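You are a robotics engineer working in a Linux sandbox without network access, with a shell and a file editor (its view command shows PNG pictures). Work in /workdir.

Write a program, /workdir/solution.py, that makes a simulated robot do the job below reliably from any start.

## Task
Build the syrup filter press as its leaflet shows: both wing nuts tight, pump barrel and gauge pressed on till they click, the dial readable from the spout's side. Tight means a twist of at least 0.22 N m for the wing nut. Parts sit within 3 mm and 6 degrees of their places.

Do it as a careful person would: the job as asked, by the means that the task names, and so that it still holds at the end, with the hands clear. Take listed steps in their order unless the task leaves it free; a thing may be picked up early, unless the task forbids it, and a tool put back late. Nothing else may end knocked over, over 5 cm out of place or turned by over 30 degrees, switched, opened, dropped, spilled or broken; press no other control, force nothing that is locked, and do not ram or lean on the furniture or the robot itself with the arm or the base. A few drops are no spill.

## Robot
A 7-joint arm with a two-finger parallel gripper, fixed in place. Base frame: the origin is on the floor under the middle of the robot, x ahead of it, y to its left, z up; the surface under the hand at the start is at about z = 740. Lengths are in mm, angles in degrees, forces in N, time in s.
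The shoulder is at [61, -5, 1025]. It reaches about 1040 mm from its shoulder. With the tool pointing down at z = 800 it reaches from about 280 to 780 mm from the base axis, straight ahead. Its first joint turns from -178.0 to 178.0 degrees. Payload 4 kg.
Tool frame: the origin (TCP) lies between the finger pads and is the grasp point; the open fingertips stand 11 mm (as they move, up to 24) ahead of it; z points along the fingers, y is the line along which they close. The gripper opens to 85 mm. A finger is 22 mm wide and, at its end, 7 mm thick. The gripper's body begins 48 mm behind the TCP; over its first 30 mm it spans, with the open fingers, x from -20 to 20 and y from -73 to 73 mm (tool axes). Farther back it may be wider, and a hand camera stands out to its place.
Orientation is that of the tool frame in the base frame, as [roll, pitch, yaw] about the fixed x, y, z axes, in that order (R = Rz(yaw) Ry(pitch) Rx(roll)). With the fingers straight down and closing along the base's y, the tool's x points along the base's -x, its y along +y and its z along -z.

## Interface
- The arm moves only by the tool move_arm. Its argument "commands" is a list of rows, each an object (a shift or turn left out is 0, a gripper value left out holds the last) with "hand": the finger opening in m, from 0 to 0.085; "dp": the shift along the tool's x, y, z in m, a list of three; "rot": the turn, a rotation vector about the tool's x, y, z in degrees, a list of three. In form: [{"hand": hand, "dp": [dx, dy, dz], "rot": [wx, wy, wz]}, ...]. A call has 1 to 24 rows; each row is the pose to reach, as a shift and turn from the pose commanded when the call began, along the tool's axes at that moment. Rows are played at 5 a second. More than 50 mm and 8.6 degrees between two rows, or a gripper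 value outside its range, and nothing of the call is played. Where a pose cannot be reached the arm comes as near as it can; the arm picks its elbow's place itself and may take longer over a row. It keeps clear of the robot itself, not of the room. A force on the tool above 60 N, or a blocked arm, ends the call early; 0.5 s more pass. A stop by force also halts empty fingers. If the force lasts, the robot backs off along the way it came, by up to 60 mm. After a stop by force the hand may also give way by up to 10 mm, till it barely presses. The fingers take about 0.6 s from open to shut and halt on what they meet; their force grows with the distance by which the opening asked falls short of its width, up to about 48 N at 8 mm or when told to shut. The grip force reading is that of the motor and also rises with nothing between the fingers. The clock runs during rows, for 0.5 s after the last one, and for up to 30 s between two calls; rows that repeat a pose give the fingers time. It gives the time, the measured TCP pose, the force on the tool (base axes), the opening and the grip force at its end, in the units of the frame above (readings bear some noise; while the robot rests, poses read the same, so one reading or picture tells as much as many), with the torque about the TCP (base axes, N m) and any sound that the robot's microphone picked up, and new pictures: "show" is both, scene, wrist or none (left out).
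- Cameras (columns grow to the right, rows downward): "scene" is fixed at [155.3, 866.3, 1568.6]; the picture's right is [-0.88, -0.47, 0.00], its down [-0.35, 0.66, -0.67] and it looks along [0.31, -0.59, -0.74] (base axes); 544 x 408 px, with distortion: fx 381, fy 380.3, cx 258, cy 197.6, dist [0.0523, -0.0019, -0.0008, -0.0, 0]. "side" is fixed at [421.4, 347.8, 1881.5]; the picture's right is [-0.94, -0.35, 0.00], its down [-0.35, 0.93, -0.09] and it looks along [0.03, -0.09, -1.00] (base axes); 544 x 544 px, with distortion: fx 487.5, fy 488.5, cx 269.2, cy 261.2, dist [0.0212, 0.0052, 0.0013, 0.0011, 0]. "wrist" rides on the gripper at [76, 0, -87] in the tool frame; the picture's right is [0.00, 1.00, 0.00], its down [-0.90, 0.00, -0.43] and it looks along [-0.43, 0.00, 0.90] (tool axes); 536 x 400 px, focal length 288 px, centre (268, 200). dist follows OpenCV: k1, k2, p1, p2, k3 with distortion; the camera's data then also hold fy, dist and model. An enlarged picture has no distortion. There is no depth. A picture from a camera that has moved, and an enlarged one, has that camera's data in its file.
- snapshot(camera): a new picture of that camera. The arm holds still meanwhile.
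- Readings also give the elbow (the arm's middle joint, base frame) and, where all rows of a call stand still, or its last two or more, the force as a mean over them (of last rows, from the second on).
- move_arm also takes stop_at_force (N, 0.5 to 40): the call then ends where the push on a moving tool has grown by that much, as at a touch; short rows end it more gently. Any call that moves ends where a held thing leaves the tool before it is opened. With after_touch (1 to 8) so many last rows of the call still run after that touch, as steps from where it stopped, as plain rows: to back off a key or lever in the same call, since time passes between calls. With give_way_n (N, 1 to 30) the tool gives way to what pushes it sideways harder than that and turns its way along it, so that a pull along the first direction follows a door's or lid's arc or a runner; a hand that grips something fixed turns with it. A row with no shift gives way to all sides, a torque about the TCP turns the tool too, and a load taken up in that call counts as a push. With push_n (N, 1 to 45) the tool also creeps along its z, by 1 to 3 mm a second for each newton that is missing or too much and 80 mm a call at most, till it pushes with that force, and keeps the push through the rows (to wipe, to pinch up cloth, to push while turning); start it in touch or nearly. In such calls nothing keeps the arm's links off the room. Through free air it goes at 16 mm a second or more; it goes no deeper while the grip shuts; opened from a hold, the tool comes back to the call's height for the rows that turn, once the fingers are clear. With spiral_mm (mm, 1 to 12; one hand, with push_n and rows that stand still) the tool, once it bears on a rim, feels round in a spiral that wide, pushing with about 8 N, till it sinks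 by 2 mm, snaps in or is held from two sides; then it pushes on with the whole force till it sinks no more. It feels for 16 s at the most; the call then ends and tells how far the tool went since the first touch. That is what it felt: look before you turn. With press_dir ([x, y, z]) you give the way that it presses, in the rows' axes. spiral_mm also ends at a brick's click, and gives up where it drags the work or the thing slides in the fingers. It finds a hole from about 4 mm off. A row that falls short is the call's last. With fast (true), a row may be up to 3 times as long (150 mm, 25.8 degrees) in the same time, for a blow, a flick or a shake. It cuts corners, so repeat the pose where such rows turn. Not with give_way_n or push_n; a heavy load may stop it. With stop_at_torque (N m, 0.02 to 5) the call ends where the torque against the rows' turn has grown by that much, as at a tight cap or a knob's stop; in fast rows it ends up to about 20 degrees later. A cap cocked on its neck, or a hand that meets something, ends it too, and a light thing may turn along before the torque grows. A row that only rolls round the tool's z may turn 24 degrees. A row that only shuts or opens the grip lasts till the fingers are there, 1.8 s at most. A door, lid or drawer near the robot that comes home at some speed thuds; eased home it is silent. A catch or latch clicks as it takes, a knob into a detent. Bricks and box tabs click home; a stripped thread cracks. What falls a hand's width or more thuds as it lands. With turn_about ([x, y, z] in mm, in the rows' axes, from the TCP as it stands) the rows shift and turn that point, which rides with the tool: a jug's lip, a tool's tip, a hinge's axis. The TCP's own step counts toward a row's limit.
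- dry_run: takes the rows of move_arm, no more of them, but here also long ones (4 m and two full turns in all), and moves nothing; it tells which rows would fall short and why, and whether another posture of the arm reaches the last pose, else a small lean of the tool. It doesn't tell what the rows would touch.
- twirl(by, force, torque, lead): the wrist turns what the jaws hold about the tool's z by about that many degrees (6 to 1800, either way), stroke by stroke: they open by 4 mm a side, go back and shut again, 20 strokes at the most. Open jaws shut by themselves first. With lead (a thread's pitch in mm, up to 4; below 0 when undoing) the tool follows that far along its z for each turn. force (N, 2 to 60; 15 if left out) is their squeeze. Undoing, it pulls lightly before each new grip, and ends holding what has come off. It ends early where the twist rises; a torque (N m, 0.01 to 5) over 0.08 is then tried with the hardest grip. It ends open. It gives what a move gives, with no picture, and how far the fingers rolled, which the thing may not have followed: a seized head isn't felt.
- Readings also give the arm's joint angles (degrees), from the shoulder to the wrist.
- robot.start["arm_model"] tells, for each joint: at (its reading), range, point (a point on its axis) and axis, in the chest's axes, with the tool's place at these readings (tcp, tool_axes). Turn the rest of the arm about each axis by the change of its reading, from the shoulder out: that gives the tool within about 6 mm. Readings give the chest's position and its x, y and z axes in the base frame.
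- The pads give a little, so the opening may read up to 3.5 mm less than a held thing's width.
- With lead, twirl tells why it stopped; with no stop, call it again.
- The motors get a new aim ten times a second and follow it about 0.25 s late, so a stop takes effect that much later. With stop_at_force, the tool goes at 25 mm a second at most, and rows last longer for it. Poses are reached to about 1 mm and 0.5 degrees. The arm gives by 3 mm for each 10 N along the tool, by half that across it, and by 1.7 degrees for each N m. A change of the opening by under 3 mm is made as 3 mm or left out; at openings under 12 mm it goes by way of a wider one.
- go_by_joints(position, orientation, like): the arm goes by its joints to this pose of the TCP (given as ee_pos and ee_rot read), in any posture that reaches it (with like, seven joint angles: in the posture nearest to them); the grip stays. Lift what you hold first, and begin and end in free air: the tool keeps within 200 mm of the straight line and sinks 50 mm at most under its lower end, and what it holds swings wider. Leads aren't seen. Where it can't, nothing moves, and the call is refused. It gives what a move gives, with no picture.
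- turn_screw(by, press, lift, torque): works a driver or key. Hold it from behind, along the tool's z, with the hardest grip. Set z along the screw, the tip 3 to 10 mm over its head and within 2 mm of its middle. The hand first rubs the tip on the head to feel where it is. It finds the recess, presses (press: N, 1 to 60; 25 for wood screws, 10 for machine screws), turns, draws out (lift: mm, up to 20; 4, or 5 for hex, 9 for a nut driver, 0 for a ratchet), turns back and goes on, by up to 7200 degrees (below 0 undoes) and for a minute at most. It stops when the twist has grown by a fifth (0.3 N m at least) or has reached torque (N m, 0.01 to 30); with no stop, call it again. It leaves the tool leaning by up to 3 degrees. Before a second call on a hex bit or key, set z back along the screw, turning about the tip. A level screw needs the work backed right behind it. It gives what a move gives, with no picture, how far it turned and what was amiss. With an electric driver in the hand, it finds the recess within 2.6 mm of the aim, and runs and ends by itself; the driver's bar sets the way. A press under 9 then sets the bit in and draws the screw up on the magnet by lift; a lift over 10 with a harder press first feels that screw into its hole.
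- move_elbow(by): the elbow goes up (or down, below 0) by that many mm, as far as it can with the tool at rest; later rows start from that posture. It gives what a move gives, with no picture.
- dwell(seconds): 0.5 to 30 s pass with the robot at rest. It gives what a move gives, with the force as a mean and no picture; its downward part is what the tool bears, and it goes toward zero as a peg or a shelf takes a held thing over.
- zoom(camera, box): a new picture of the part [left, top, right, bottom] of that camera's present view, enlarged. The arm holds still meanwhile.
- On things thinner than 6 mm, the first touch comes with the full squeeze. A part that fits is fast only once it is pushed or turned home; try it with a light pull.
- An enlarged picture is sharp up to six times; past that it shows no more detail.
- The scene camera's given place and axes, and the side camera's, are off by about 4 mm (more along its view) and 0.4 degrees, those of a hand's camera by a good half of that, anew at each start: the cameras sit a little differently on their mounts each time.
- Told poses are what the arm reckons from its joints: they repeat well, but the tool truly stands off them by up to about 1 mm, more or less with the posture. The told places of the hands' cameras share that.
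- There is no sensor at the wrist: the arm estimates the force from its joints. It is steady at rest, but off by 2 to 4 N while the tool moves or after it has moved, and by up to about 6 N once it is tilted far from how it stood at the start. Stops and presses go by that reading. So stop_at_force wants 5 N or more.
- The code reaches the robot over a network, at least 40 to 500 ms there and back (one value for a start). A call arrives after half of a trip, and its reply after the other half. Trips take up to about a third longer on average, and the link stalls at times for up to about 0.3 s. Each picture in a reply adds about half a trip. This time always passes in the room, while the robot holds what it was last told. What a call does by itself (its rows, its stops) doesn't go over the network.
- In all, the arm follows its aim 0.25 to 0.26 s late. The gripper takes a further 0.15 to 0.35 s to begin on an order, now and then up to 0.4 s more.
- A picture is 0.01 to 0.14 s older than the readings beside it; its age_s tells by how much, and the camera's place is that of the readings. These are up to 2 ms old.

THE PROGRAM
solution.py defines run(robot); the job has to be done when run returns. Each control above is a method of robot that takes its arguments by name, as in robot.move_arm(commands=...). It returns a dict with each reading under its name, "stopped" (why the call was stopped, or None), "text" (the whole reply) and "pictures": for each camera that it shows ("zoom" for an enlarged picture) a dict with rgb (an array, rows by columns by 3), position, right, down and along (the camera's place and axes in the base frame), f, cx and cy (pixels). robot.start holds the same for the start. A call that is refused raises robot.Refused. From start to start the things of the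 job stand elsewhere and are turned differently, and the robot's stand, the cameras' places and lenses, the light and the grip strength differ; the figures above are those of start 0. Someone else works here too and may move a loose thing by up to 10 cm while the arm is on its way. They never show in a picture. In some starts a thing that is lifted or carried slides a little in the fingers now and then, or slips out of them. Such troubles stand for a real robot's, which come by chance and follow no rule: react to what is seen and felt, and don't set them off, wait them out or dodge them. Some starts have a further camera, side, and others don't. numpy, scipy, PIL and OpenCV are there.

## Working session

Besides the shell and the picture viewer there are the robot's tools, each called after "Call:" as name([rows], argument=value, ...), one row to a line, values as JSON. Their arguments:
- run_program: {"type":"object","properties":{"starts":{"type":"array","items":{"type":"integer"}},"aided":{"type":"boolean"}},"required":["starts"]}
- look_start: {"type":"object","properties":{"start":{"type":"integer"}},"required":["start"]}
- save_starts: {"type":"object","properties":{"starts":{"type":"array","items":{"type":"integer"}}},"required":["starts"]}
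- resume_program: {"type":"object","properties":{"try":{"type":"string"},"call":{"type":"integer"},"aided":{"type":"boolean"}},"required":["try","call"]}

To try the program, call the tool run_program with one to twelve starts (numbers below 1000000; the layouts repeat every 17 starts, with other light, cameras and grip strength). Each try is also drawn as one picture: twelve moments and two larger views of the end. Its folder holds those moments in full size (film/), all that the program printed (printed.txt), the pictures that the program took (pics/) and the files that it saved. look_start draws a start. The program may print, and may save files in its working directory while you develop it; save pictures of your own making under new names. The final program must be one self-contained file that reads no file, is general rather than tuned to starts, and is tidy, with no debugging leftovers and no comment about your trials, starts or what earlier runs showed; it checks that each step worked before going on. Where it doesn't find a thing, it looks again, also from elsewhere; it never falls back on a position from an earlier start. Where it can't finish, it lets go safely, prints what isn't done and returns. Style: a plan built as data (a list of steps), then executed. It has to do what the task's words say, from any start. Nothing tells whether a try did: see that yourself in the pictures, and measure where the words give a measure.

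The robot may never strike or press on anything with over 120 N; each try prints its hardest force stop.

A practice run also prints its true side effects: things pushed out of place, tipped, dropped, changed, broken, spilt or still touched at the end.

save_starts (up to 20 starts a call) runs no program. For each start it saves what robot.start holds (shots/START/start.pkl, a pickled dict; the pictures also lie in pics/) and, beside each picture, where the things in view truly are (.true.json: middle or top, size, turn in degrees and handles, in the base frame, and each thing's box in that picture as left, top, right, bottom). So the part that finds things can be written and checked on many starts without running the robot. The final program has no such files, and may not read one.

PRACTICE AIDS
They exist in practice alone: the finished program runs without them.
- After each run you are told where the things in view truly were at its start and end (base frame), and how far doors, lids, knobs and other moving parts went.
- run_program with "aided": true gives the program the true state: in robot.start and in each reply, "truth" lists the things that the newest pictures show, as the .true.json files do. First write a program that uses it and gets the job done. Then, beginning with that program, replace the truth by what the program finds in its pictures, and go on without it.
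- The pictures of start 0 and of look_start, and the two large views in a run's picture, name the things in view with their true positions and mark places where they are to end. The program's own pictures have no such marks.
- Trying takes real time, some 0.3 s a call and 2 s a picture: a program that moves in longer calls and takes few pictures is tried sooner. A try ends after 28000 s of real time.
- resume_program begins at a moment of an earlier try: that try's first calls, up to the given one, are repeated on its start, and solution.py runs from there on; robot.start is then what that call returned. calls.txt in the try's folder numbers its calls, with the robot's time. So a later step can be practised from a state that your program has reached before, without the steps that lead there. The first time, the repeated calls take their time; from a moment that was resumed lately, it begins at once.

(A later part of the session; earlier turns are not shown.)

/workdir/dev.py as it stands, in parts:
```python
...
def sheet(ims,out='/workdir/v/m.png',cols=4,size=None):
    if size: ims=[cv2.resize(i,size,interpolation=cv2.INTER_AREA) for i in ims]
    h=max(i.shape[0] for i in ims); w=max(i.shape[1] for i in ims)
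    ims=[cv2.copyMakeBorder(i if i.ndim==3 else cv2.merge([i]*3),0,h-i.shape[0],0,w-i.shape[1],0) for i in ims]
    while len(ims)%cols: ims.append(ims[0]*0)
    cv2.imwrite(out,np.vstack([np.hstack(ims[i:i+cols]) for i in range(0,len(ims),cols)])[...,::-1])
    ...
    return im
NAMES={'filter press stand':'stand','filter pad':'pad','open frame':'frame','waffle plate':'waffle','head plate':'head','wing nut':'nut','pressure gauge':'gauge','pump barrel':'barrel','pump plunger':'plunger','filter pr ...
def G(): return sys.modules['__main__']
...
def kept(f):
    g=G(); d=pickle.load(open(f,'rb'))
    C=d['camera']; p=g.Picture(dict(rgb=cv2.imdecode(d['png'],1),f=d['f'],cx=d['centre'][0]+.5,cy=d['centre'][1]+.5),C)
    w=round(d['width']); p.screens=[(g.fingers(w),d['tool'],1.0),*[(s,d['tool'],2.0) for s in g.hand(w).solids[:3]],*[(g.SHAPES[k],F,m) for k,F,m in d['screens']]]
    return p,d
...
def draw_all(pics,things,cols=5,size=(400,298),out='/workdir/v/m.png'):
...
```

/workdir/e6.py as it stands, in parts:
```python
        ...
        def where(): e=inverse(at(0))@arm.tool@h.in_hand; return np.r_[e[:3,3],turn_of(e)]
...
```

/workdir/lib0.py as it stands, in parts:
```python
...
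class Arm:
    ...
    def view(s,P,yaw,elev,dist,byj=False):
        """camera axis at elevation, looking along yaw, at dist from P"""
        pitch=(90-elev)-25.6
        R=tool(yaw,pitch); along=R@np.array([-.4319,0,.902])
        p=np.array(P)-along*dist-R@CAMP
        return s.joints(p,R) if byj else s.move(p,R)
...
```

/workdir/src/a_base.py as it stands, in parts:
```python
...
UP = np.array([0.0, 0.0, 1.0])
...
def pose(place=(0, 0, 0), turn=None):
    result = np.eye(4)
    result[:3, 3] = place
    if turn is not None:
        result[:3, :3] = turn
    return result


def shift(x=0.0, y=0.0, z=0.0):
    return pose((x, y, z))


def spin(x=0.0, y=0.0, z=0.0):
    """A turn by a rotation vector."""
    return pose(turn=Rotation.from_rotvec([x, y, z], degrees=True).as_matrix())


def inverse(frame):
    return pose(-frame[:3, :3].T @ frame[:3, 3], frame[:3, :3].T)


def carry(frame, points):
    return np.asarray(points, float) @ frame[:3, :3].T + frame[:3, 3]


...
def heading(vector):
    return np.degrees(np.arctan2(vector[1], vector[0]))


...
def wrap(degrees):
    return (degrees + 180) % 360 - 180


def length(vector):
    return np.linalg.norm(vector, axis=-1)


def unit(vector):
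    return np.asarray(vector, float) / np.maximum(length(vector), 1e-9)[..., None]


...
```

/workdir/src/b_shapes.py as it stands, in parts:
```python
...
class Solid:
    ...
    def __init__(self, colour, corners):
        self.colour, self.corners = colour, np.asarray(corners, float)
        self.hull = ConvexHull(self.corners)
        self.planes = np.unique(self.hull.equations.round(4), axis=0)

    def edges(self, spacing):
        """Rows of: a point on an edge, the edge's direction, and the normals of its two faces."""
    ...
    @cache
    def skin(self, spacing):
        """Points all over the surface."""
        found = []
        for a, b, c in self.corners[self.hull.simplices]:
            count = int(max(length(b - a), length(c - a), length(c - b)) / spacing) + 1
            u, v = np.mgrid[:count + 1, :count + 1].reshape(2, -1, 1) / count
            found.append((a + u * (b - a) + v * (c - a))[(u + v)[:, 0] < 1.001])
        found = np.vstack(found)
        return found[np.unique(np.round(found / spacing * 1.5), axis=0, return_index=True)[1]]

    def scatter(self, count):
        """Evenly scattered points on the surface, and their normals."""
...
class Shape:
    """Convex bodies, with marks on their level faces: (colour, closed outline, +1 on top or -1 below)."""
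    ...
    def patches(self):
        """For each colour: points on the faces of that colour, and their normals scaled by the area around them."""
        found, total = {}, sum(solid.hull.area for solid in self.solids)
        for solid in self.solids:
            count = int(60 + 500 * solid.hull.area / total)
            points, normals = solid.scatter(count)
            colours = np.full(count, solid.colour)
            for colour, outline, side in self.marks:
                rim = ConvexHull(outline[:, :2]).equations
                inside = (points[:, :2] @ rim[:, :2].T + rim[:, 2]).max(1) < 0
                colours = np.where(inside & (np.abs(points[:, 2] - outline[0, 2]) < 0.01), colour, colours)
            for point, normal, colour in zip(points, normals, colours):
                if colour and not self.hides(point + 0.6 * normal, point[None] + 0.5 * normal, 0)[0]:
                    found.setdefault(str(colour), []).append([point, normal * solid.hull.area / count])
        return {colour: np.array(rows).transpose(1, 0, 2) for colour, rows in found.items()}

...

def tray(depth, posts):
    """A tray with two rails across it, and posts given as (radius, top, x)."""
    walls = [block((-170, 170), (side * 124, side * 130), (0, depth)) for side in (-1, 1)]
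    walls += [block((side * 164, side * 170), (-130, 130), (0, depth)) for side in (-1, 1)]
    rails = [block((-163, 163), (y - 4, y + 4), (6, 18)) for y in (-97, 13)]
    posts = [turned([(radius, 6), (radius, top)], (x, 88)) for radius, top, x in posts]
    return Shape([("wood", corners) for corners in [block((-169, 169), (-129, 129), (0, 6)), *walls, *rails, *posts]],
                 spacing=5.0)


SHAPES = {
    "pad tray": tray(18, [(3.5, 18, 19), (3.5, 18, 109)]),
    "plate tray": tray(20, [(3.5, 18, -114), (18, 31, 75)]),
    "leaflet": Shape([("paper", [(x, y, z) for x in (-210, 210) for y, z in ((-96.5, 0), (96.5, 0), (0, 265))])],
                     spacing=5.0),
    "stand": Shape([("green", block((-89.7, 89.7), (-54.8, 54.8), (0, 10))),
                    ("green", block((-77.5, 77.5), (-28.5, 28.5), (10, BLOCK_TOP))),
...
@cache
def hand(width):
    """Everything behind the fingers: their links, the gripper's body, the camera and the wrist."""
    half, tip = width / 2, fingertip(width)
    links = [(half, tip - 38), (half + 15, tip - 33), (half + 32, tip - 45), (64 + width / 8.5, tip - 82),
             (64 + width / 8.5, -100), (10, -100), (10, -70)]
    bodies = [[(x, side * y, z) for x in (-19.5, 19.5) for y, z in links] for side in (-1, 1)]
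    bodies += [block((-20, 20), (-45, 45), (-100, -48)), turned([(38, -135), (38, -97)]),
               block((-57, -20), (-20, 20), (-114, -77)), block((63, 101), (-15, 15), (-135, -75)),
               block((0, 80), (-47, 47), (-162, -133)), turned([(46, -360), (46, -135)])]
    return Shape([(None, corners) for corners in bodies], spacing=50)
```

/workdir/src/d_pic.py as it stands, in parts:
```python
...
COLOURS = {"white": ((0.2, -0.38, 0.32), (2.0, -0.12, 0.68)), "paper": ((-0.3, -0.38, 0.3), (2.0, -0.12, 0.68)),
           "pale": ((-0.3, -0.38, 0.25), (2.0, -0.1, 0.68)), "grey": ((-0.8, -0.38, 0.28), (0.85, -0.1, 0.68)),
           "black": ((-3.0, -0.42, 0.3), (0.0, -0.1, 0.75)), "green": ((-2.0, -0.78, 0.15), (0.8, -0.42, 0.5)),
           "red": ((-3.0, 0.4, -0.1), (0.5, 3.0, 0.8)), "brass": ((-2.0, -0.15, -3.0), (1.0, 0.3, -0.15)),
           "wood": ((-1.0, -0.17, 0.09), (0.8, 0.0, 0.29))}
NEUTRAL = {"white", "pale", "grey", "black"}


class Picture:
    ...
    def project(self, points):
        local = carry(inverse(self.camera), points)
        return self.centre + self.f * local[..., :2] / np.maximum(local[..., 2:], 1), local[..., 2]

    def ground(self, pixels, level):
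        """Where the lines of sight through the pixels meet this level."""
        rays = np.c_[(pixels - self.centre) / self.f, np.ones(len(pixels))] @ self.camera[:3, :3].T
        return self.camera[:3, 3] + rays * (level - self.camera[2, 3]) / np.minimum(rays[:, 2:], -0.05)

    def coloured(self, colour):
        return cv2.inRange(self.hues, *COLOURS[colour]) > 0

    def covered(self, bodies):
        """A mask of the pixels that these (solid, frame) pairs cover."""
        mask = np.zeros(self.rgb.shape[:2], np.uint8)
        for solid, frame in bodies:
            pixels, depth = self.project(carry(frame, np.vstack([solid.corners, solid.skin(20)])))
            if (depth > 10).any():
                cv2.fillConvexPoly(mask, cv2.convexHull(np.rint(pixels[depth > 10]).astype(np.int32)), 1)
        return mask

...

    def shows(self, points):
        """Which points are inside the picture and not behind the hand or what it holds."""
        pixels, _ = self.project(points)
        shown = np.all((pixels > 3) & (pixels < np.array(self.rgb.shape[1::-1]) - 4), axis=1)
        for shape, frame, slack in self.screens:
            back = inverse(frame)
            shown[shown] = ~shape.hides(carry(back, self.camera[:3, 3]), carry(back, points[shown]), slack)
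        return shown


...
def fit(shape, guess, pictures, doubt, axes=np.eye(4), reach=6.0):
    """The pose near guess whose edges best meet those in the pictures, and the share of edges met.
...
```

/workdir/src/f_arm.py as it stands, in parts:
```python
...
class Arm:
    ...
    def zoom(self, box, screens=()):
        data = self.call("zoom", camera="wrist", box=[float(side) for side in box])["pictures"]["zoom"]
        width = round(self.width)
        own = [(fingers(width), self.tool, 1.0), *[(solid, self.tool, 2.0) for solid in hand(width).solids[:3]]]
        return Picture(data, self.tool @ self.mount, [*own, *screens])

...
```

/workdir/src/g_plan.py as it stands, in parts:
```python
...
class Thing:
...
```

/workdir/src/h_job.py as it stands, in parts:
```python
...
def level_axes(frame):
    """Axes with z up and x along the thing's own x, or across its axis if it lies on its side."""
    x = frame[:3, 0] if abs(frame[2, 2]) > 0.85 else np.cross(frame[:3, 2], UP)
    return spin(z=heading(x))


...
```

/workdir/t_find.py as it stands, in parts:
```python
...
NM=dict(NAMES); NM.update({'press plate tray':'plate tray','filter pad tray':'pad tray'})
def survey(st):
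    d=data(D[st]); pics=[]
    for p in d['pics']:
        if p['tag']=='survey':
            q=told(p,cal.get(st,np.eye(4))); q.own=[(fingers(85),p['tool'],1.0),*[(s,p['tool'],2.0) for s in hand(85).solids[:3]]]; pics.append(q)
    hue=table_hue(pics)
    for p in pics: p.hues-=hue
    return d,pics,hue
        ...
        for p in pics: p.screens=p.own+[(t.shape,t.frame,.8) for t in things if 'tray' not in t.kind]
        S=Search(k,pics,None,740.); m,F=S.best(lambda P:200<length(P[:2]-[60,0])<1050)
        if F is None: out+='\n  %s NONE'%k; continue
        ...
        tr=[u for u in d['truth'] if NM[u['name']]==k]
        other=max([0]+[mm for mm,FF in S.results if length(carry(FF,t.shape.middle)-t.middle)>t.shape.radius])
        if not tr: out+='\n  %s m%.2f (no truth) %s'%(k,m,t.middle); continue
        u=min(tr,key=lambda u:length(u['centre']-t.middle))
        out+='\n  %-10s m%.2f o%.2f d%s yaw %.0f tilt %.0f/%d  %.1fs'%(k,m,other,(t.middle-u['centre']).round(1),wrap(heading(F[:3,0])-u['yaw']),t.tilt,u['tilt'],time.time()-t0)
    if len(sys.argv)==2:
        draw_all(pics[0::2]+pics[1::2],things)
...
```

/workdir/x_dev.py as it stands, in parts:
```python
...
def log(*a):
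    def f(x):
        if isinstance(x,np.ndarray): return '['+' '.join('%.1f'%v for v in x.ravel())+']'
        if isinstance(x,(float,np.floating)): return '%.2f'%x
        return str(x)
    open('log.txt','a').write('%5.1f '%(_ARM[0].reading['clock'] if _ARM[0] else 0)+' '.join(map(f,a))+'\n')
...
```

View /workdir/v/m.png

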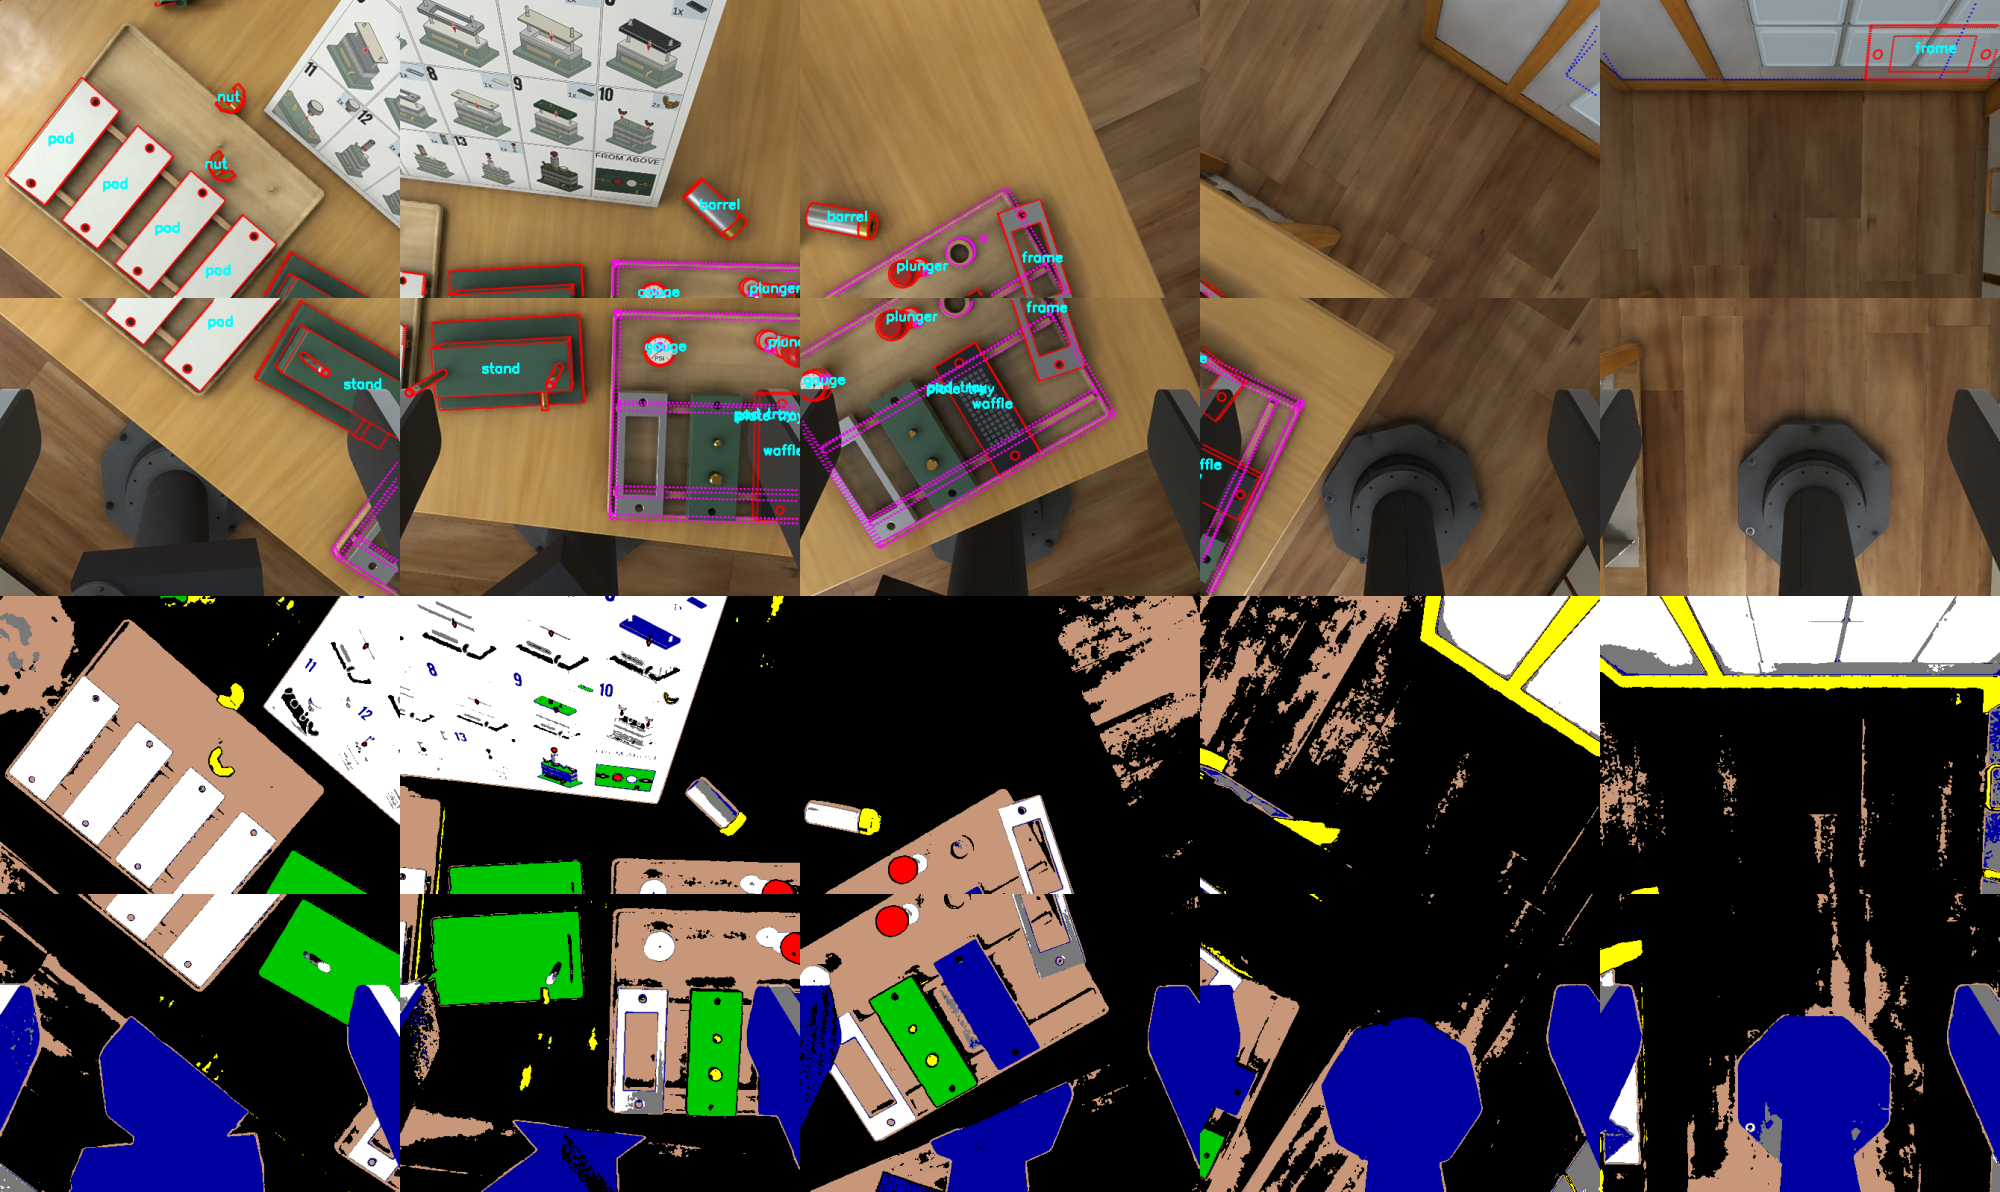

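```bash
cd /workdir && python3 - <<'EOF'
s=open('src/a_base.py').read()
s=s.replace('''    return np.linalg.norm(vector, axis=-1)''','''    return np.sqrt(np.einsum("...i,...i", vector, vector))''')
open('src/a_base.py','w').write(s)
s=open('src/d_pic.py').read()
s=s.replace('''           "wood": ((-1.0, -0.17, 0.09), (0.8, 0.0, 0.29))}''','''           "wood": ((-1.0, -0.18, 0.08), (0.8, 0.04, 0.3)), "bare": ((-1.5, -0.2, -0.17), (1.2, 0.14, 0.32))}''')
a=s.index('    def covered(self, bodies):'); b=s.index('    def shows(self, points):')
s=s[:a]+'''    def paint(self, canvas, points, value):
        """Fills the convex outline of the points."""
        pixels, depth = self.project(points)
        if (depth > 10).any():
            cv2.fillConvexPoly(canvas, cv2.convexHull(np.rint(pixels[depth > 10]).astype(np.int32)), value)

    def drawing(self, shape, frame):
        """Per pixel: the number in COLOURS of the shape's colour there, or one of EMPTY, HIDDEN and PLAIN."""
        canvas, numbers = np.full(self.rgb.shape[:2], EMPTY, np.uint8), {name: n for n, name in enumerate(COLOURS)}
        bodies = [(carry(frame, solid.hull_points), numbers.get(solid.colour, PLAIN)) for solid in shape.solids]
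        bodies += [(carry(place, solid.hull_points), HIDDEN) for other, place, _ in self.screens for solid in other.solids]
        for points, value in sorted(bodies, key=lambda body: body[0][:, 2].mean()):
            self.paint(canvas, points, value)
        marked, eye = canvas.copy(), carry(inverse(frame), self.camera[:3, 3])
        for colour, outline, side in shape.marks:
            if side * (eye[2] - outline[0, 2]) > 0:
                self.paint(marked, carry(frame, outline), numbers.get(colour, PLAIN))
        return np.where(canvas == HIDDEN, canvas, marked)

    def evidence(self, colour):
        """1 where the picture has the colour, -1 where it has not, and 0 where a known thing may account for it."""
        mimics = {None, "paper", colour} | (NEUTRAL if colour in NEUTRAL else set())
        known = np.zeros(self.rgb.shape[:2], np.uint8)
        for shape, frame, _ in self.screens:
            for solid in shape.solids:
                if solid.colour in mimics:
                    self.paint(known, carry(frame, solid.hull_points), 1)
        result = (2 * self.coloured(colour) - 1).astype(np.float32) * (1 - cv2.dilate(known, np.ones((7, 7))))
        result[[0, -1]] = result[:, [0, -1]] = 0
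        return result

'''+s[b:]
s=s.replace('''NEUTRAL = {"white", "pale", "grey", "black"}
''','''NEUTRAL = {"white", "pale", "grey", "black"}
EMPTY, HIDDEN, PLAIN = 100, 101, 102
''')
open('src/d_pic.py','w').write(s)
s=open('src/b_shapes.py').read()
s=s.replace('''        self.planes = np.unique(self.hull.equations.round(4), axis=0)
''','''        self.planes = np.unique(self.hull.equations.round(4), axis=0)
        self.hull_points = np.vstack([self.corners, self.scatter(int(self.hull.area / 1000) + 1)[0]])
''')
s=s.replace('''    @cache
    def skin(self, spacing):
        """Points all over''','''    def skin(self, spacing):
        """Points all over''')
s=s.replace('''@cache
def hand(width):''','''@cache
def hand(width, near=False):''').replace('''"""Everything behind the fingers: their links, the gripper's body, the camera and the wrist."""''','''"""Behind the fingers: their links and the gripper's body, and unless near is set, the camera and the wrist."""''').replace('''    return Shape([(None, corners) for corners in bodies], spacing=50)''','''    return Shape([(None, corners) for corners in (bodies[:3] if near else bodies)], spacing=50)''')
open('src/b_shapes.py','w').write(s)
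for f in ('src/f_arm.py','dev.py','t_find.py'):
    s=open(f).read()
    s=s.replace("*[(solid, self.tool, 2.0) for solid in hand(width).solids[:3]]","(hand(width, True), self.tool, 2.0)").replace("*[(s,d['tool'],2.0) for s in g.hand(w).solids[:3]]","(g.hand(w,True),d['tool'],2.0)").replace("*[(s,p['tool'],2.0) for s in hand(85).solids[:3]]","(hand(85,True),p['tool'],2.0)")
    open(f,'w').write(s)
EOF
cat > src/e_find.py <<'EOF'


# ---------------------------------------------------------------- finding a thing in pictures

UPRIGHT, LYING, OVERTURNED, ABOUT = np.eye(4), spin(x=90), spin(x=180), spin(z=180)
LEANING = [spin(y=30), spin(x=40)]
ATTITUDES = {"pad": [UPRIGHT, *LEANING], "frame": [UPRIGHT, LYING, *LEANING], "waffle": [UPRIGHT, LYING, *LEANING],
             "head": [UPRIGHT, LYING, *LEANING], "nut": [UPRIGHT, LYING, OVERTURNED, spin(y=53)],
             "gauge": [UPRIGHT, LYING, OVERTURNED, spin(x=56)], "barrel": [UPRIGHT, LYING, OVERTURNED],
             "plunger": [UPRIGHT, LYING]}
# The turns that leave a thing looking nearly the same.
TWINS = {"stand": [ABOUT], "pad tray": [ABOUT], "plate tray": [ABOUT],
         "head": [ABOUT, shift(z=15) @ OVERTURNED, shift(z=15) @ OVERTURNED @ ABOUT]}


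def table_hue(pictures):
    """The colour of the table top, which is the yellowest large surface in view."""
    hues = np.vstack([picture.hues[::4, ::4].reshape(-1, 3) for picture in pictures])
    return np.median(hues[(hues[:, 2] < -0.38) & (hues[:, 1] < 0.35)], axis=0)


def level_axes(frame):
    """Axes with z up and x along the thing's own x, or across its axis if it lies on its side."""
    x = frame[:3, 0] if abs(frame[2, 2]) > 0.85 else np.cross(frame[:3, 2], UP)
    return spin(z=heading(x))


def agreement(shape, frame, pictures):
    """Three shares: of the shape's pixels in the right colour, of the shape that shows, and of bare wood around it."""
    right, drawn, bare, around, shown = 0, 1e-9, 1, 1, 0.0
    for picture in pictures:
        drawing = picture.drawing(shape, frame)
        inner = cv2.erode(drawing, np.ones((3, 3))) == cv2.dilate(drawing, np.ones((3, 3)))
        for number, colour in enumerate(COLOURS):
            pixels = inner & (drawing == number)
            if pixels.any():
                right, drawn = right + picture.coloured(colour)[pixels].sum(), drawn + pixels.sum()
        own = np.uint8((drawing != EMPTY) & (drawing != HIDDEN))
        band = (cv2.dilate(own, np.ones((21, 21))) > cv2.dilate(own, np.ones((7, 7)))) & (drawing == EMPTY)
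        bare, around = bare + picture.coloured("bare")[band].sum(), around + band.sum()
        shown = shown | picture.shows(carry(frame, shape.skin(20))) if np.ndim(shown) else picture.shows(carry(frame, shape.skin(20)))
    return right / drawn, np.mean(shown), bare / around


class Search:
    """Looks for one kind of thing: first by its colours, then by its edges."""

    def __init__(self, kind, pictures, table):
        self.kind, self.shape, self.pictures, self.table = kind, SHAPES[kind], pictures, table
        self.evidence = [{colour: picture.evidence(colour) for colour in self.shape.patches()} for picture in pictures]
        self.random = np.random.default_rng(0)

    def near(self, place):
        """The pictures, with their evidence, that may show a thing at this place."""
        for picture, evidence in zip(self.pictures, self.evidence):
            pixel, depth = picture.project(place)
            if np.all(np.abs(pixel - picture.centre) < picture.centre + picture.f * self.shape.radius / max(depth, 50)):
                yield picture, evidence

    def seeds(self, allowed):
        """Places where the thing's colours show in a patch of about the right size."""
        found = []
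        for picture, evidence in zip(self.pictures, self.evidence):
            scale = ((picture.camera[2, 3] - self.table) / picture.f) ** 2
            for colour, (_, normals) in self.shape.patches().items():
                mask = cv2.morphologyEx(np.uint8(evidence[colour] > 0), cv2.MORPH_OPEN, np.ones((2, 2)))
                _, _, stats, middles = cv2.connectedComponentsWithStats(mask)
                sizes = stats[1:, cv2.CC_STAT_AREA] * scale / (length(normals).sum() / 4)
                places = picture.ground(middles[1:], self.table + 20)
                found += [(abs(np.log(size)), *place) for size, place in zip(sizes, places)
                          if 0.15 < size < 6 and allowed(place)]
        seeds = []
        for _, *place in sorted(found):
            if all(length(seed - place) > 0.4 * self.shape.radius for seed in seeds):
                seeds.append(np.array(place))
        return seeds[:16]

    def explained(self, frames, views):
        """For each pose, the area that shows in the right colour, less the area that does not."""
        total = np.zeros(len(frames))
        for picture, evidence in views:
            local = (inverse(picture.camera) @ frames).astype(np.float32)
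            sights = np.einsum("nij,ni->nj", local[:, :3, :3], unit(local[:, :3, :3] @ self.shape.middle + local[:, :3, 3]))
            for colour, (points, normals) in self.shape.patches().items():
                areas = np.maximum(0, -sights @ normals.T)
                facing = areas.max(0) > 0
                x, y, z = (local[:, :3, :3] @ points[facing].T.astype(np.float32) + local[:, :3, 3:]).transpose(1, 0, 2)
                scale, (column, row) = picture.f / np.maximum(z, 1), picture.centre.tolist()
                if facing.any():
                    values = cv2.remap(evidence[colour], column + scale * x, row + scale * y, cv2.INTER_LINEAR)
                    total += (areas[:, facing] * values).sum(1)
        return total

    def rough(self, seed, attitude, views):
        """The best pose near the seed in this attitude, by colours alone, and the area that it explains."""
        shape, random = self.shape, self.random
        centred = attitude @ pose(-shape.middle)
        height = self.table + 8 * (self.kind in ATTITUDES) - carry(centred, shape.corners)[:, 2].min()
        best = np.array([[*seed[:2], 0.0]])
        for count, stray, turn in ((320, 0.3, 360), (160, 0.2, 20), (120, 0.1, 10), (80, 0.04, 4), (80, 0.02, 2)):
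            trials = best[random.integers(len(best), size=count)]
            trials = np.vstack([best, trials + random.normal(size=(count, 3)) * [*[stray * shape.radius] * 2, turn]])
            frames = np.tile(np.eye(4), (len(trials), 1, 1))
            frames[:, :3, :3] = Rotation.from_euler("z", trials[:, 2:], degrees=True).as_matrix()
            frames[:, :3, 3] = np.c_[trials[:, :2], np.full(len(trials), height)]
            areas = self.explained(frames @ centred, views)
            order = np.argsort(-areas)
            best = trials[order[:count // 20]]
        return frames[order[0]] @ centred, areas[order[0]]

    def sharpened(self, frame, pictures):
        """The pose fitted to the edges, and its merit."""
        shape, stray = self.shape, np.clip(self.shape.radius / 15, 2, 8)
        doubt = np.array([stray, stray, 8, 8, 8, 6] if self.kind in ATTITUDES else [stray, stray, 0.5, 0.1, 0.1, 3])
        frame = fit(shape, frame, pictures, doubt, level_axes(frame), reach=2.5 * stray)[0]
        results = []
        for twin in [UPRIGHT, *TWINS.get(self.kind, [])]:
            found, edges = fit(shape, frame @ twin, pictures, doubt / 2, level_axes(frame), reach=stray)
            colours, shown, bare = agreement(shape, found, pictures)
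            results.append((edges * colours ** 3 * min(1, 2 * shown) * min(1, 1.5 * bare), found, (edges, colours, shown, bare)))
        return max(results, key=lambda result: result[0])

    def best(self, allowed):
        """The merit and the pose of the best match at a place that is allowed."""
        guesses = []
        for seed in self.seeds(allowed):
            views = list(self.near(seed))
            pictures = [picture for picture, _ in views]
            tries = [self.rough(seed, attitude, views) for attitude in ATTITUDES.get(self.kind, [UPRIGHT])]
            most = max(area for _, area in tries)
            for frame, area in tries:
                if area > 0.7 * most > 0:
                    colours, shown, bare = agreement(self.shape, frame, pictures)
                    guesses.append((colours ** 2 * bare * min(1, 2 * shown) * area / most, frame, pictures))
        guesses.sort(key=lambda guess: -guess[0])
        self.results = results = [self.sharpened(frame, pictures) for promise, frame, pictures in guesses[:6]
                   if promise > 0.5 * guesses[0][0]]
        return max(results, key=lambda result: result[0], default=(0.0, None, None))
EOF
python3 - <<'EOF'
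s=open('/workdir/t_find.py').read()
s=s.replace("S=Search(k,pics,None,740.); m,F=S.best(lambda P:200<length(P[:2]-[60,0])<1050)","S=Search(k,pics,740.); m,F,info=S.best(lambda P:200<length(P[:2]-[60,0])<1050 and (not things or length((P-things[0].middle)[:2])<750))")
s=s.replace("for mm,FF in S.results","for mm,FF,_ in S.results").replace("%.1fs'%(k,","%.1fs %s'%(k,").replace("time.time()-t0)\n    if len","time.time()-t0,np.array(info))\n    if len")
open('/workdir/t_find.py','w').write(s)
EOF
OMP_NUM_THREADS=1 python3 t_find.py 5 & OMP_NUM_THREADS=1 python3 t_find.py 7; wait
```

```text
7 [ 4.68  0.26 -0.47]
  stand      m0.57 o0.00 d[-2.6 -0.9 -0.1] yaw 0 tilt 0/0  4.8s [0.66 0.95 1.   1.  ]
  pad        m0.85 o0.85 d[-0.7 -2.2  1.2] yaw -0 tilt 4/0  1.6s [0.85 1.   1.   1.  ]
  pad        m0.85 o0.83 d[-1.6 -1.4  4.2] yaw 180 tilt 2/0  1.7s [0.85 1.   1.   1.  ]
  pad        m0.83 o0.67 d[-1.8 -0.8  3.9] yaw 180 tilt 3/0  1.7s [0.83 1.   1.   1.  ]
  pad        m0.71 o0.00 d[-0.5 -2.2  0.9] yaw 180 tilt 1/0  0.7s [0.73 0.99 1.   1.  ]
  leaflet    m0.21 o0.00 d[17.4 16.9 -0.5] yaw -173 tilt 0/0  0.4s [0.36 0.94 0.68 0.46]
  head       m0.01 o0.00 d[ 71.8 338.7  -3.7] yaw 60 tilt 137/0  1.1s [0.31 0.62 0.45 0.07]
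  waffle     m0.80 o0.00 d[ -6.6   0.1 -11.6] yaw 0 tilt 8/0  1.4s [0.81 1.   1.   0.99]
  frame      m0.55 o0.49 d[-2.8 -1.4 -4.8] yaw -0 tilt 2/10  3.1s [0.7  0.92 1.   1.  ]
  frame      m0.55 o0.42 d[-20.3 368.3   9.9] yaw 84 tilt 86/0  2.4s [0.55 1.   0.99 0.85]
  plunger    m0.50 o0.36 d[-2.9 -1.2  1. ] yaw -17 tilt 0/0  2.3s [0.57 0.95 1.   1.  ]
  barrel     m0.40 o0.26 d[-2.5 -0.9  0.6] yaw 0 tilt 90/90  1.9s [0.67 0.84 1.   1.  ]
  gauge      m0.59 o0.27 d[-2.4 -0.5  8.6] yaw -104 tilt 3/0  1.3s [0.61 0.99 1.   1.  ]
  nut        m0.65 o0.37 d[-1.2 -1.9 -3.3] yaw 0 tilt 87/90  1.4s [0.75 0.95 1.   1.  ]
  nut        m0.37 o0.00 d[-0.5 -1.5  1.7] yaw -4 tilt 88/92  1.2s [0.58 0.86 1.   1.  ]
  pad tray   m0.16 o0.12 d[-43.2  43.    0.1] yaw -0 tilt 0/0  6.1s [0.24 0.87 0.57 1.  ]
  plate tray m0.17 o0.12 d[-435.4  479.1    5.9] yaw -6 tilt 0/0  6.3s [0.25 0.87 0.61 1.  ] 
 total 40
5 [ 4.92  0.24 -0.48]
  stand      m0.57 o0.10 d[ 0.4 -0.8 -0.4] yaw -1 tilt 0/0  4.7s [0.67 0.95 1.   1.  ]
  pad        m0.87 o0.84 d[2.6 0.9 3.2] yaw 0 tilt 4/0  1.8s [0.87 1.   1.   1.  ]
  pad        m0.83 o0.71 d[2.1 0.9 5.8] yaw 0 tilt 1/0  2.3s [0.83 1.   1.   1.  ]
  pad        m0.71 o0.60 d[1.4 2.3 4.3] yaw -180 tilt 5/0  2.9s [0.72 1.   1.   1.  ]
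  pad        m0.60 o0.00 d[ 1.1  0.6 -0.7] yaw 1 tilt 3/0  2.3s [0.61 0.99 1.   1.  ]
  leaflet    m0.13 o0.00 d[21.7 18.3 -0.5] yaw -173 tilt 0/0  0.3s [0.23 0.96 0.58 0.44]
  head       m0.65 o0.22 d[ -3.3  -0.4 -15. ] yaw -180 tilt 174/0  5.0s [0.76 0.95 1.   0.93]
  waffle     m0.85 o0.00 d[-1.8 -1.8 -7.3] yaw 180 tilt 3/0  2.5s [0.85 1.   1.   0.95]
  frame      m0.67 o0.59 d[-1.4 -0.1 -1.6] yaw 0 tilt 2/0  3.0s [0.76 0.96 1.   0.99]
  frame      m0.59 o0.26 d[-2.3 -1.3  3. ] yaw 180 tilt 15/16  3.2s [0.67 0.95 1.   1.  ]
  plunger    m0.40 o0.13 d[-2.5 -3.6  9.9] yaw -29 tilt 1/0  1.5s [0.52 0.91 1.   1.  ]
  barrel     m0.34 o0.25 d[0.4 0.  0.3] yaw -1 tilt 87/90  2.5s [0.52 0.87 1.   1.  ]
  gauge      m0.45 o0.38 d[-1.6 -1.4  1.3] yaw -35 tilt 1/0  1.7s [0.52 0.95 1.   1.  ]
  nut        m0.43 o0.13 d[ 3.7  2.5 -6.3] yaw -2 tilt 90/90  1.1s [0.71 0.85 1.   1.  ]
  nut        m0.13 o0.04 d[ 2.6  0.7 -2.8] yaw 3 tilt 7/0  2.8s [0.58 0.61 1.   1.  ]
  pad tray   m0.37 o0.32 d[ 2.6 -1.7 -0.3] yaw 0 tilt 0/0  8.9s [0.44 0.94 0.66 1.  ]
  plate tray m0.31 o0.28 d[ 1.9 -2.6  4.9] yaw -0 tilt 0/0  9.4s [0.38 0.93 0.71 1.  ] 
 total 56
```

```bash
cd /workdir && cat > t_dbg.py <<'EOF'
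from dev import *
exec(open('t_find.py').read().split("if __name__")[0])
st=int(sys.argv[1]); d,pics,hue=survey(st)
print([ (u['name'][-8:],u['centre'],u['yaw'],u['size']) for u in d['truth'] if 'leaf' in u['name'] or 'tray' in u['name'] or 'head' in u['name']])
things=[Thing(NM[u['name']],pose(u['centre'])@spin(z=u['yaw'])@pose(-SHAPES[NM[u['name']]].middle)) for u in d['truth'] if 'leaf' in u['name'] or 'tray' in u['name']]
sel=[pics[i] for i in map(int,sys.argv[2:])]
draw_all(sel,things,cols=3,size=None)
for p in pics: p.screens=p.own
S=Search('head',pics,740.); print(np.array(S.seeds(lambda P:True)))
EOF
python3 t_dbg.py 7 0 2 4 1 3 5
```

```text
[('ate tray', [467.0, 225.0, 750.0], -39.0, [340.0, 260.0, 20.0]), ('ad plate', [407.0, 220.0, 771.0], 51.0, [155.0, 58.0, 27.0]), (' leaflet', [429.0, 669.0, 873.0], -44.0, [420.0, 193.0, 265.0]), ('pad tray', [74.0, 661.0, 749.0], -45.0, [340.0, 260.0, 18.0])]
[[ 346.81 -638.22  760.  ]
 [ 566.43 -222.25  760.  ]
 [ 300.89  485.91  760.  ]
 [ 258.09 -561.91  760.  ]
 [ 399.3   220.47  760.  ]
 [ 251.85  514.85  760.  ]
 [ 198.72  533.55  760.  ]
 [ 579.62   82.72  760.  ]
 [ 570.11  366.1   760.  ]
 [ 256.83  478.03  760.  ]
 [ 146.2   673.53  760.  ]
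 [ 206.44  333.47  760.  ]
 [ 285.77  396.13  760.  ]
 [ 130.16  876.96  760.  ]
 [ 780.17   75.83  760.  ]
 [ 170.87  754.94  760.  ]]
```

View /workdir/v/m.png

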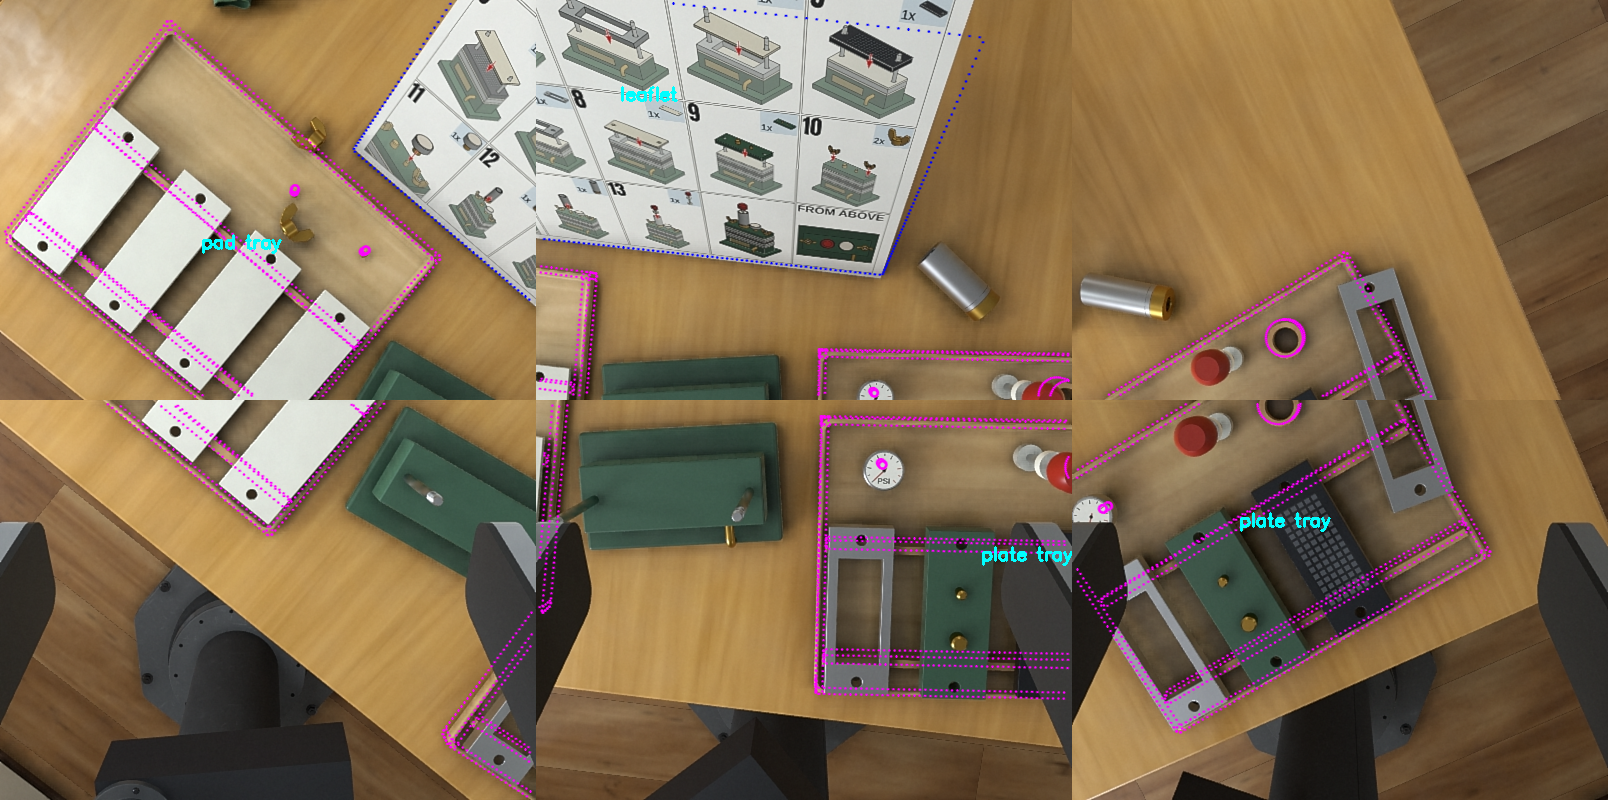

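```bash
cd /workdir && python3 - <<'EOF'
s=open('src/b_shapes.py').read()
a=s.index('    "leaflet": Shape('); b=s.index('    "stand": Shape(')
s=s[:a]+'''    "leaflet": Shape([("paper", sheet(-1)), (None, sheet(1))], spacing=5.0),
'''+s[b:]
s=s.replace('''def tray(depth, posts):''','''def sheet(side):
    """One half of the leaflet, which stands like a tent."""
    return [(x, side * (y - inset), z) for x in (-210, 210) for y, z in ((96.5, 0), (1, 265)) for inset in (0, 1)]


def tray(depth, posts):''')
open('src/b_shapes.py','w').write(s)
s=open('src/e_find.py').read()
s=s.replace("right, drawn = right + picture.coloured(colour)[pixels].sum(), drawn + pixels.sum()","right += cv2.dilate(np.uint8(picture.coloured(colour)), np.ones((3, 3)))[pixels].sum()\n                drawn += pixels.sum()")
open('src/e_find.py','w').write(s)
EOF
OMP_NUM_THREADS=1 python3 t_find.py 7 | cut -c1-100; python3 - <<'EOF'
import cv2
im=cv2.imread('/workdir/v/m.png'); cv2.imwrite('/workdir/v/m.png',im[:596,:1200])
EOF
```

```text
Traceback (most recent call last):
  File "/workdir/t_find.py", line 36, in <module>
    sheet(ims,cols=5,size=(400,298),out='v/m2.png'); cv2.imwrite('v/m.png',np.vstack([cv2.imread('v/m.png'),cv2.imread('v/m2.png')]))
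    ~~~~~^^^^^^^^^^^^^^^^^^^^^^^^^^^^^^^^^^^^^^^^^^
TypeError: sheet() got an unexpected keyword argument 'cols'
```

View /workdir/v/m.png

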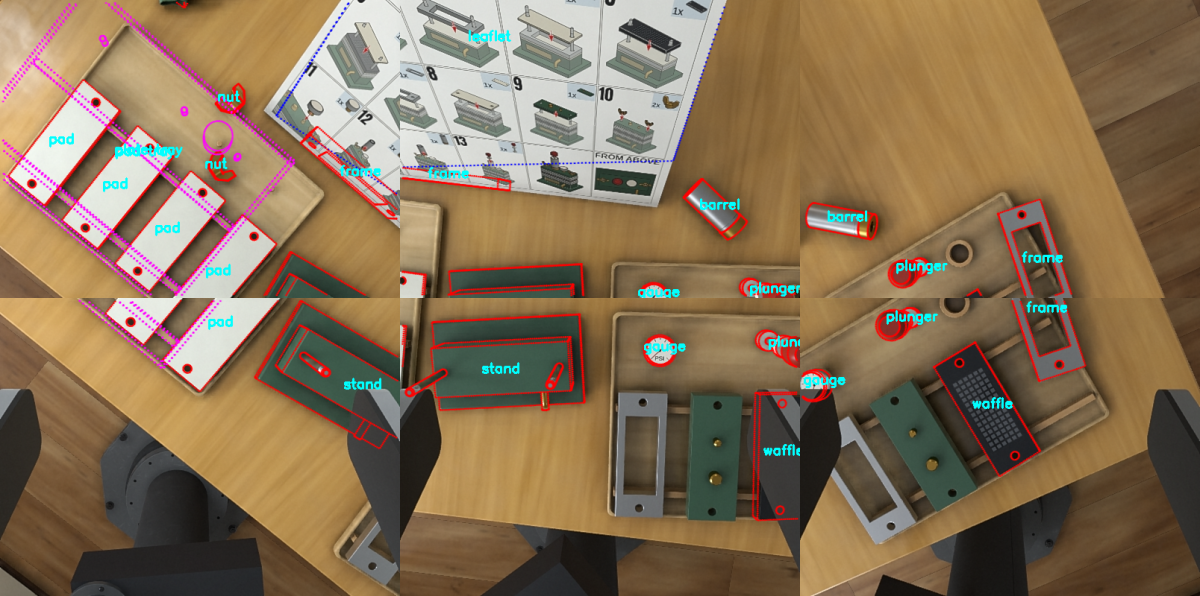

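```bash
cd /workdir && python3 - <<'EOF'
s=open('src/b_shapes.py').read()
s=s.replace('def sheet(side)','def tent_half(side)').replace('sheet(-1)','tent_half(-1)').replace('sheet(1)','tent_half(1)')
open('src/b_shapes.py','w').write(s)
s=open('src/e_find.py').read()
a=s.index('    def explained'); b=s.index('    def rough')
s=s[:a]+'''    def explained(self, frames, views):
        """For each pose, the number of pixels in the right colour, less that in a wrong one."""
        total = np.zeros(len(frames))
        for picture, evidence in views:
            local = (inverse(picture.camera) @ frames).astype(np.float32)
            eyes = -np.einsum("nij,ni->nj", local[:, :3, :3], local[:, :3, 3])
            column, row = picture.centre.tolist()
            for colour, (points, normals) in self.shape.patches().items():
                x, y, z = (local[:, :3, :3] @ points.T + local[:, :3, 3:]).transpose(1, 0, 2)
                scale = np.float32(picture.f) / np.maximum(z, 20)
                areas = np.maximum(0, eyes @ normals.T - (points * normals).sum(1)) * scale * scale * scale / picture.f
                values = cv2.remap(evidence[colour], column + scale * x, row + scale * y, cv2.INTER_LINEAR)
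                total += np.einsum("ij,ij->i", areas, values)
        return total

'''+s[b:]
open('src/e_find.py','w').write(s)
s=open('src/b_shapes.py').read()
s=s.replace("np.array(rows).transpose(1, 0, 2) for colour","np.float32(rows).transpose(1, 0, 2) for colour")
open('src/b_shapes.py','w').write(s)
EOF
cat > t_dbg.py <<'EOF'
from dev import *
exec(open('t_find.py').read().split("if __name__")[0])
st=int(sys.argv[1]); d,pics,hue=survey(st)
for p in pics: p.screens=p.own
sheet([np.uint8(127+127*pics[i].evidence('green')) for i in (2,3,5)],cols=3)
EOF
python3 t_dbg.py 7
```

```text
(no output)
```

View /workdir/v/m.png

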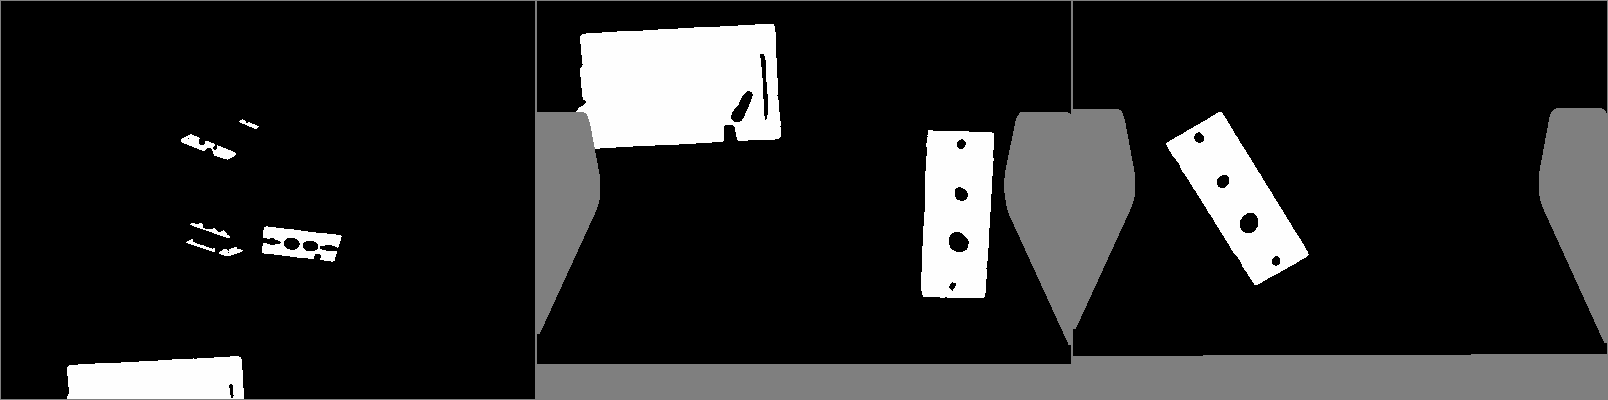

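```bash
cd /workdir && cat > t_dbg.py <<'EOF'
from dev import *
exec(open('t_find.py').read().split("if __name__")[0])
st=int(sys.argv[1]); d,pics,hue=survey(st); k=sys.argv[2]
for p in pics: p.screens=p.own
S=Search(k,pics,740.)
for u in d['truth']:
    if NM[u['name']]!=k: continue
    c=np.array(u['centre']); print(u)
    for seed in S.seeds(lambda P:length((P-c)[:2])<SHAPES[k].radius):
        views=list(S.near(seed))
        for A in ATTITUDES.get(k,[UPRIGHT]):
            F,a=S.rough(seed,A,views); r=S.sharpened(F,[p for p,_ in views])
            print(seed,len(views),'%.0f'%a,carry(F,S.shape.middle)-c,'%.0f'%wrap(heading(F[:3,0])-u['yaw']),np.array(agreement(S.shape,F,[p for p,_ in views])),'->%.2f'%r[0],np.array(r[2]),carry(r[1],S.shape.middle)-c)
EOF
python3 t_dbg.py 7 head;  python3 t_dbg.py 7 leaflet; python3 t_dbg.py 7 'pad tray'
```

```text
{'name': 'head plate', 'centre': [407.0, 220.0, 771.0], 'size': [155.0, 58.0, 27.0], 'yaw': 51.0, 'tilt': 0, 'foot_top_z': [758.0, 785.0]}
[399.3  220.47 760.  ] 4 0 [ 4.27 39.65 -9.35] -118 [0. 0. 1.] ->0.00 [0. 0. 0. 1.] [ 4.27 39.65 -9.35]
[399.3  220.47 760.  ] 4 0 [ 30.05 -24.46   6.  ] -3 [0. 0. 1.] ->0.00 [0. 0. 0. 1.] [ 30.05 -24.46   6.  ]
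[399.3  220.47 760.  ] 4 0 [ 1.34 17.9  27.57] 124 [0. 0. 1.] ->0.00 [0. 0. 0. 1.] [ 1.34 17.9  27.57]
[399.3  220.47 760.  ] 4 0 [13.06 33.34  6.1 ] -68 [0. 0. 1.] ->0.00 [0. 0. 0. 1.] [13.06 33.34  6.1 ]
{'name': 'filter press leaflet', 'centre': [429.0, 669.0, 873.0], 'size': [420.0, 193.0, 265.0], 'yaw': -44.0, 'tilt': 0, 'foot_top_z': [740.0, 1005.0]}
[485.01 653.27 760.  ] 6 119317 [-12.74  16.13  -0.5 ] 1 [0.92 0.71 0.6 ] ->0.29 [0.37 0.93 0.73 0.65] [-12.67  10.53  -0.17]
[320.79 743.79 760.  ] 4 117948 [ 7.47 -4.46 -0.5 ] 1 [0.92 0.76 0.75] ->0.28 [0.37 0.91 0.77 0.73] [ 6.04 -8.02 -0.2 ]
{'name': 'filter pad tray', 'centre': [74.0, 661.0, 749.0], 'size': [340.0, 260.0, 18.0], 'yaw': -45.0, 'tilt': 0, 'foot_top_z': [740.0, 758.0]}
[ 59.64 721.95 760.  ] 4 23942 [-109.1   110.97    0.  ] 176 [0.64 0.69 0.72] ->0.05 [0.19 0.65 0.68 0.72] [-108.9   111.47    0.05]
```

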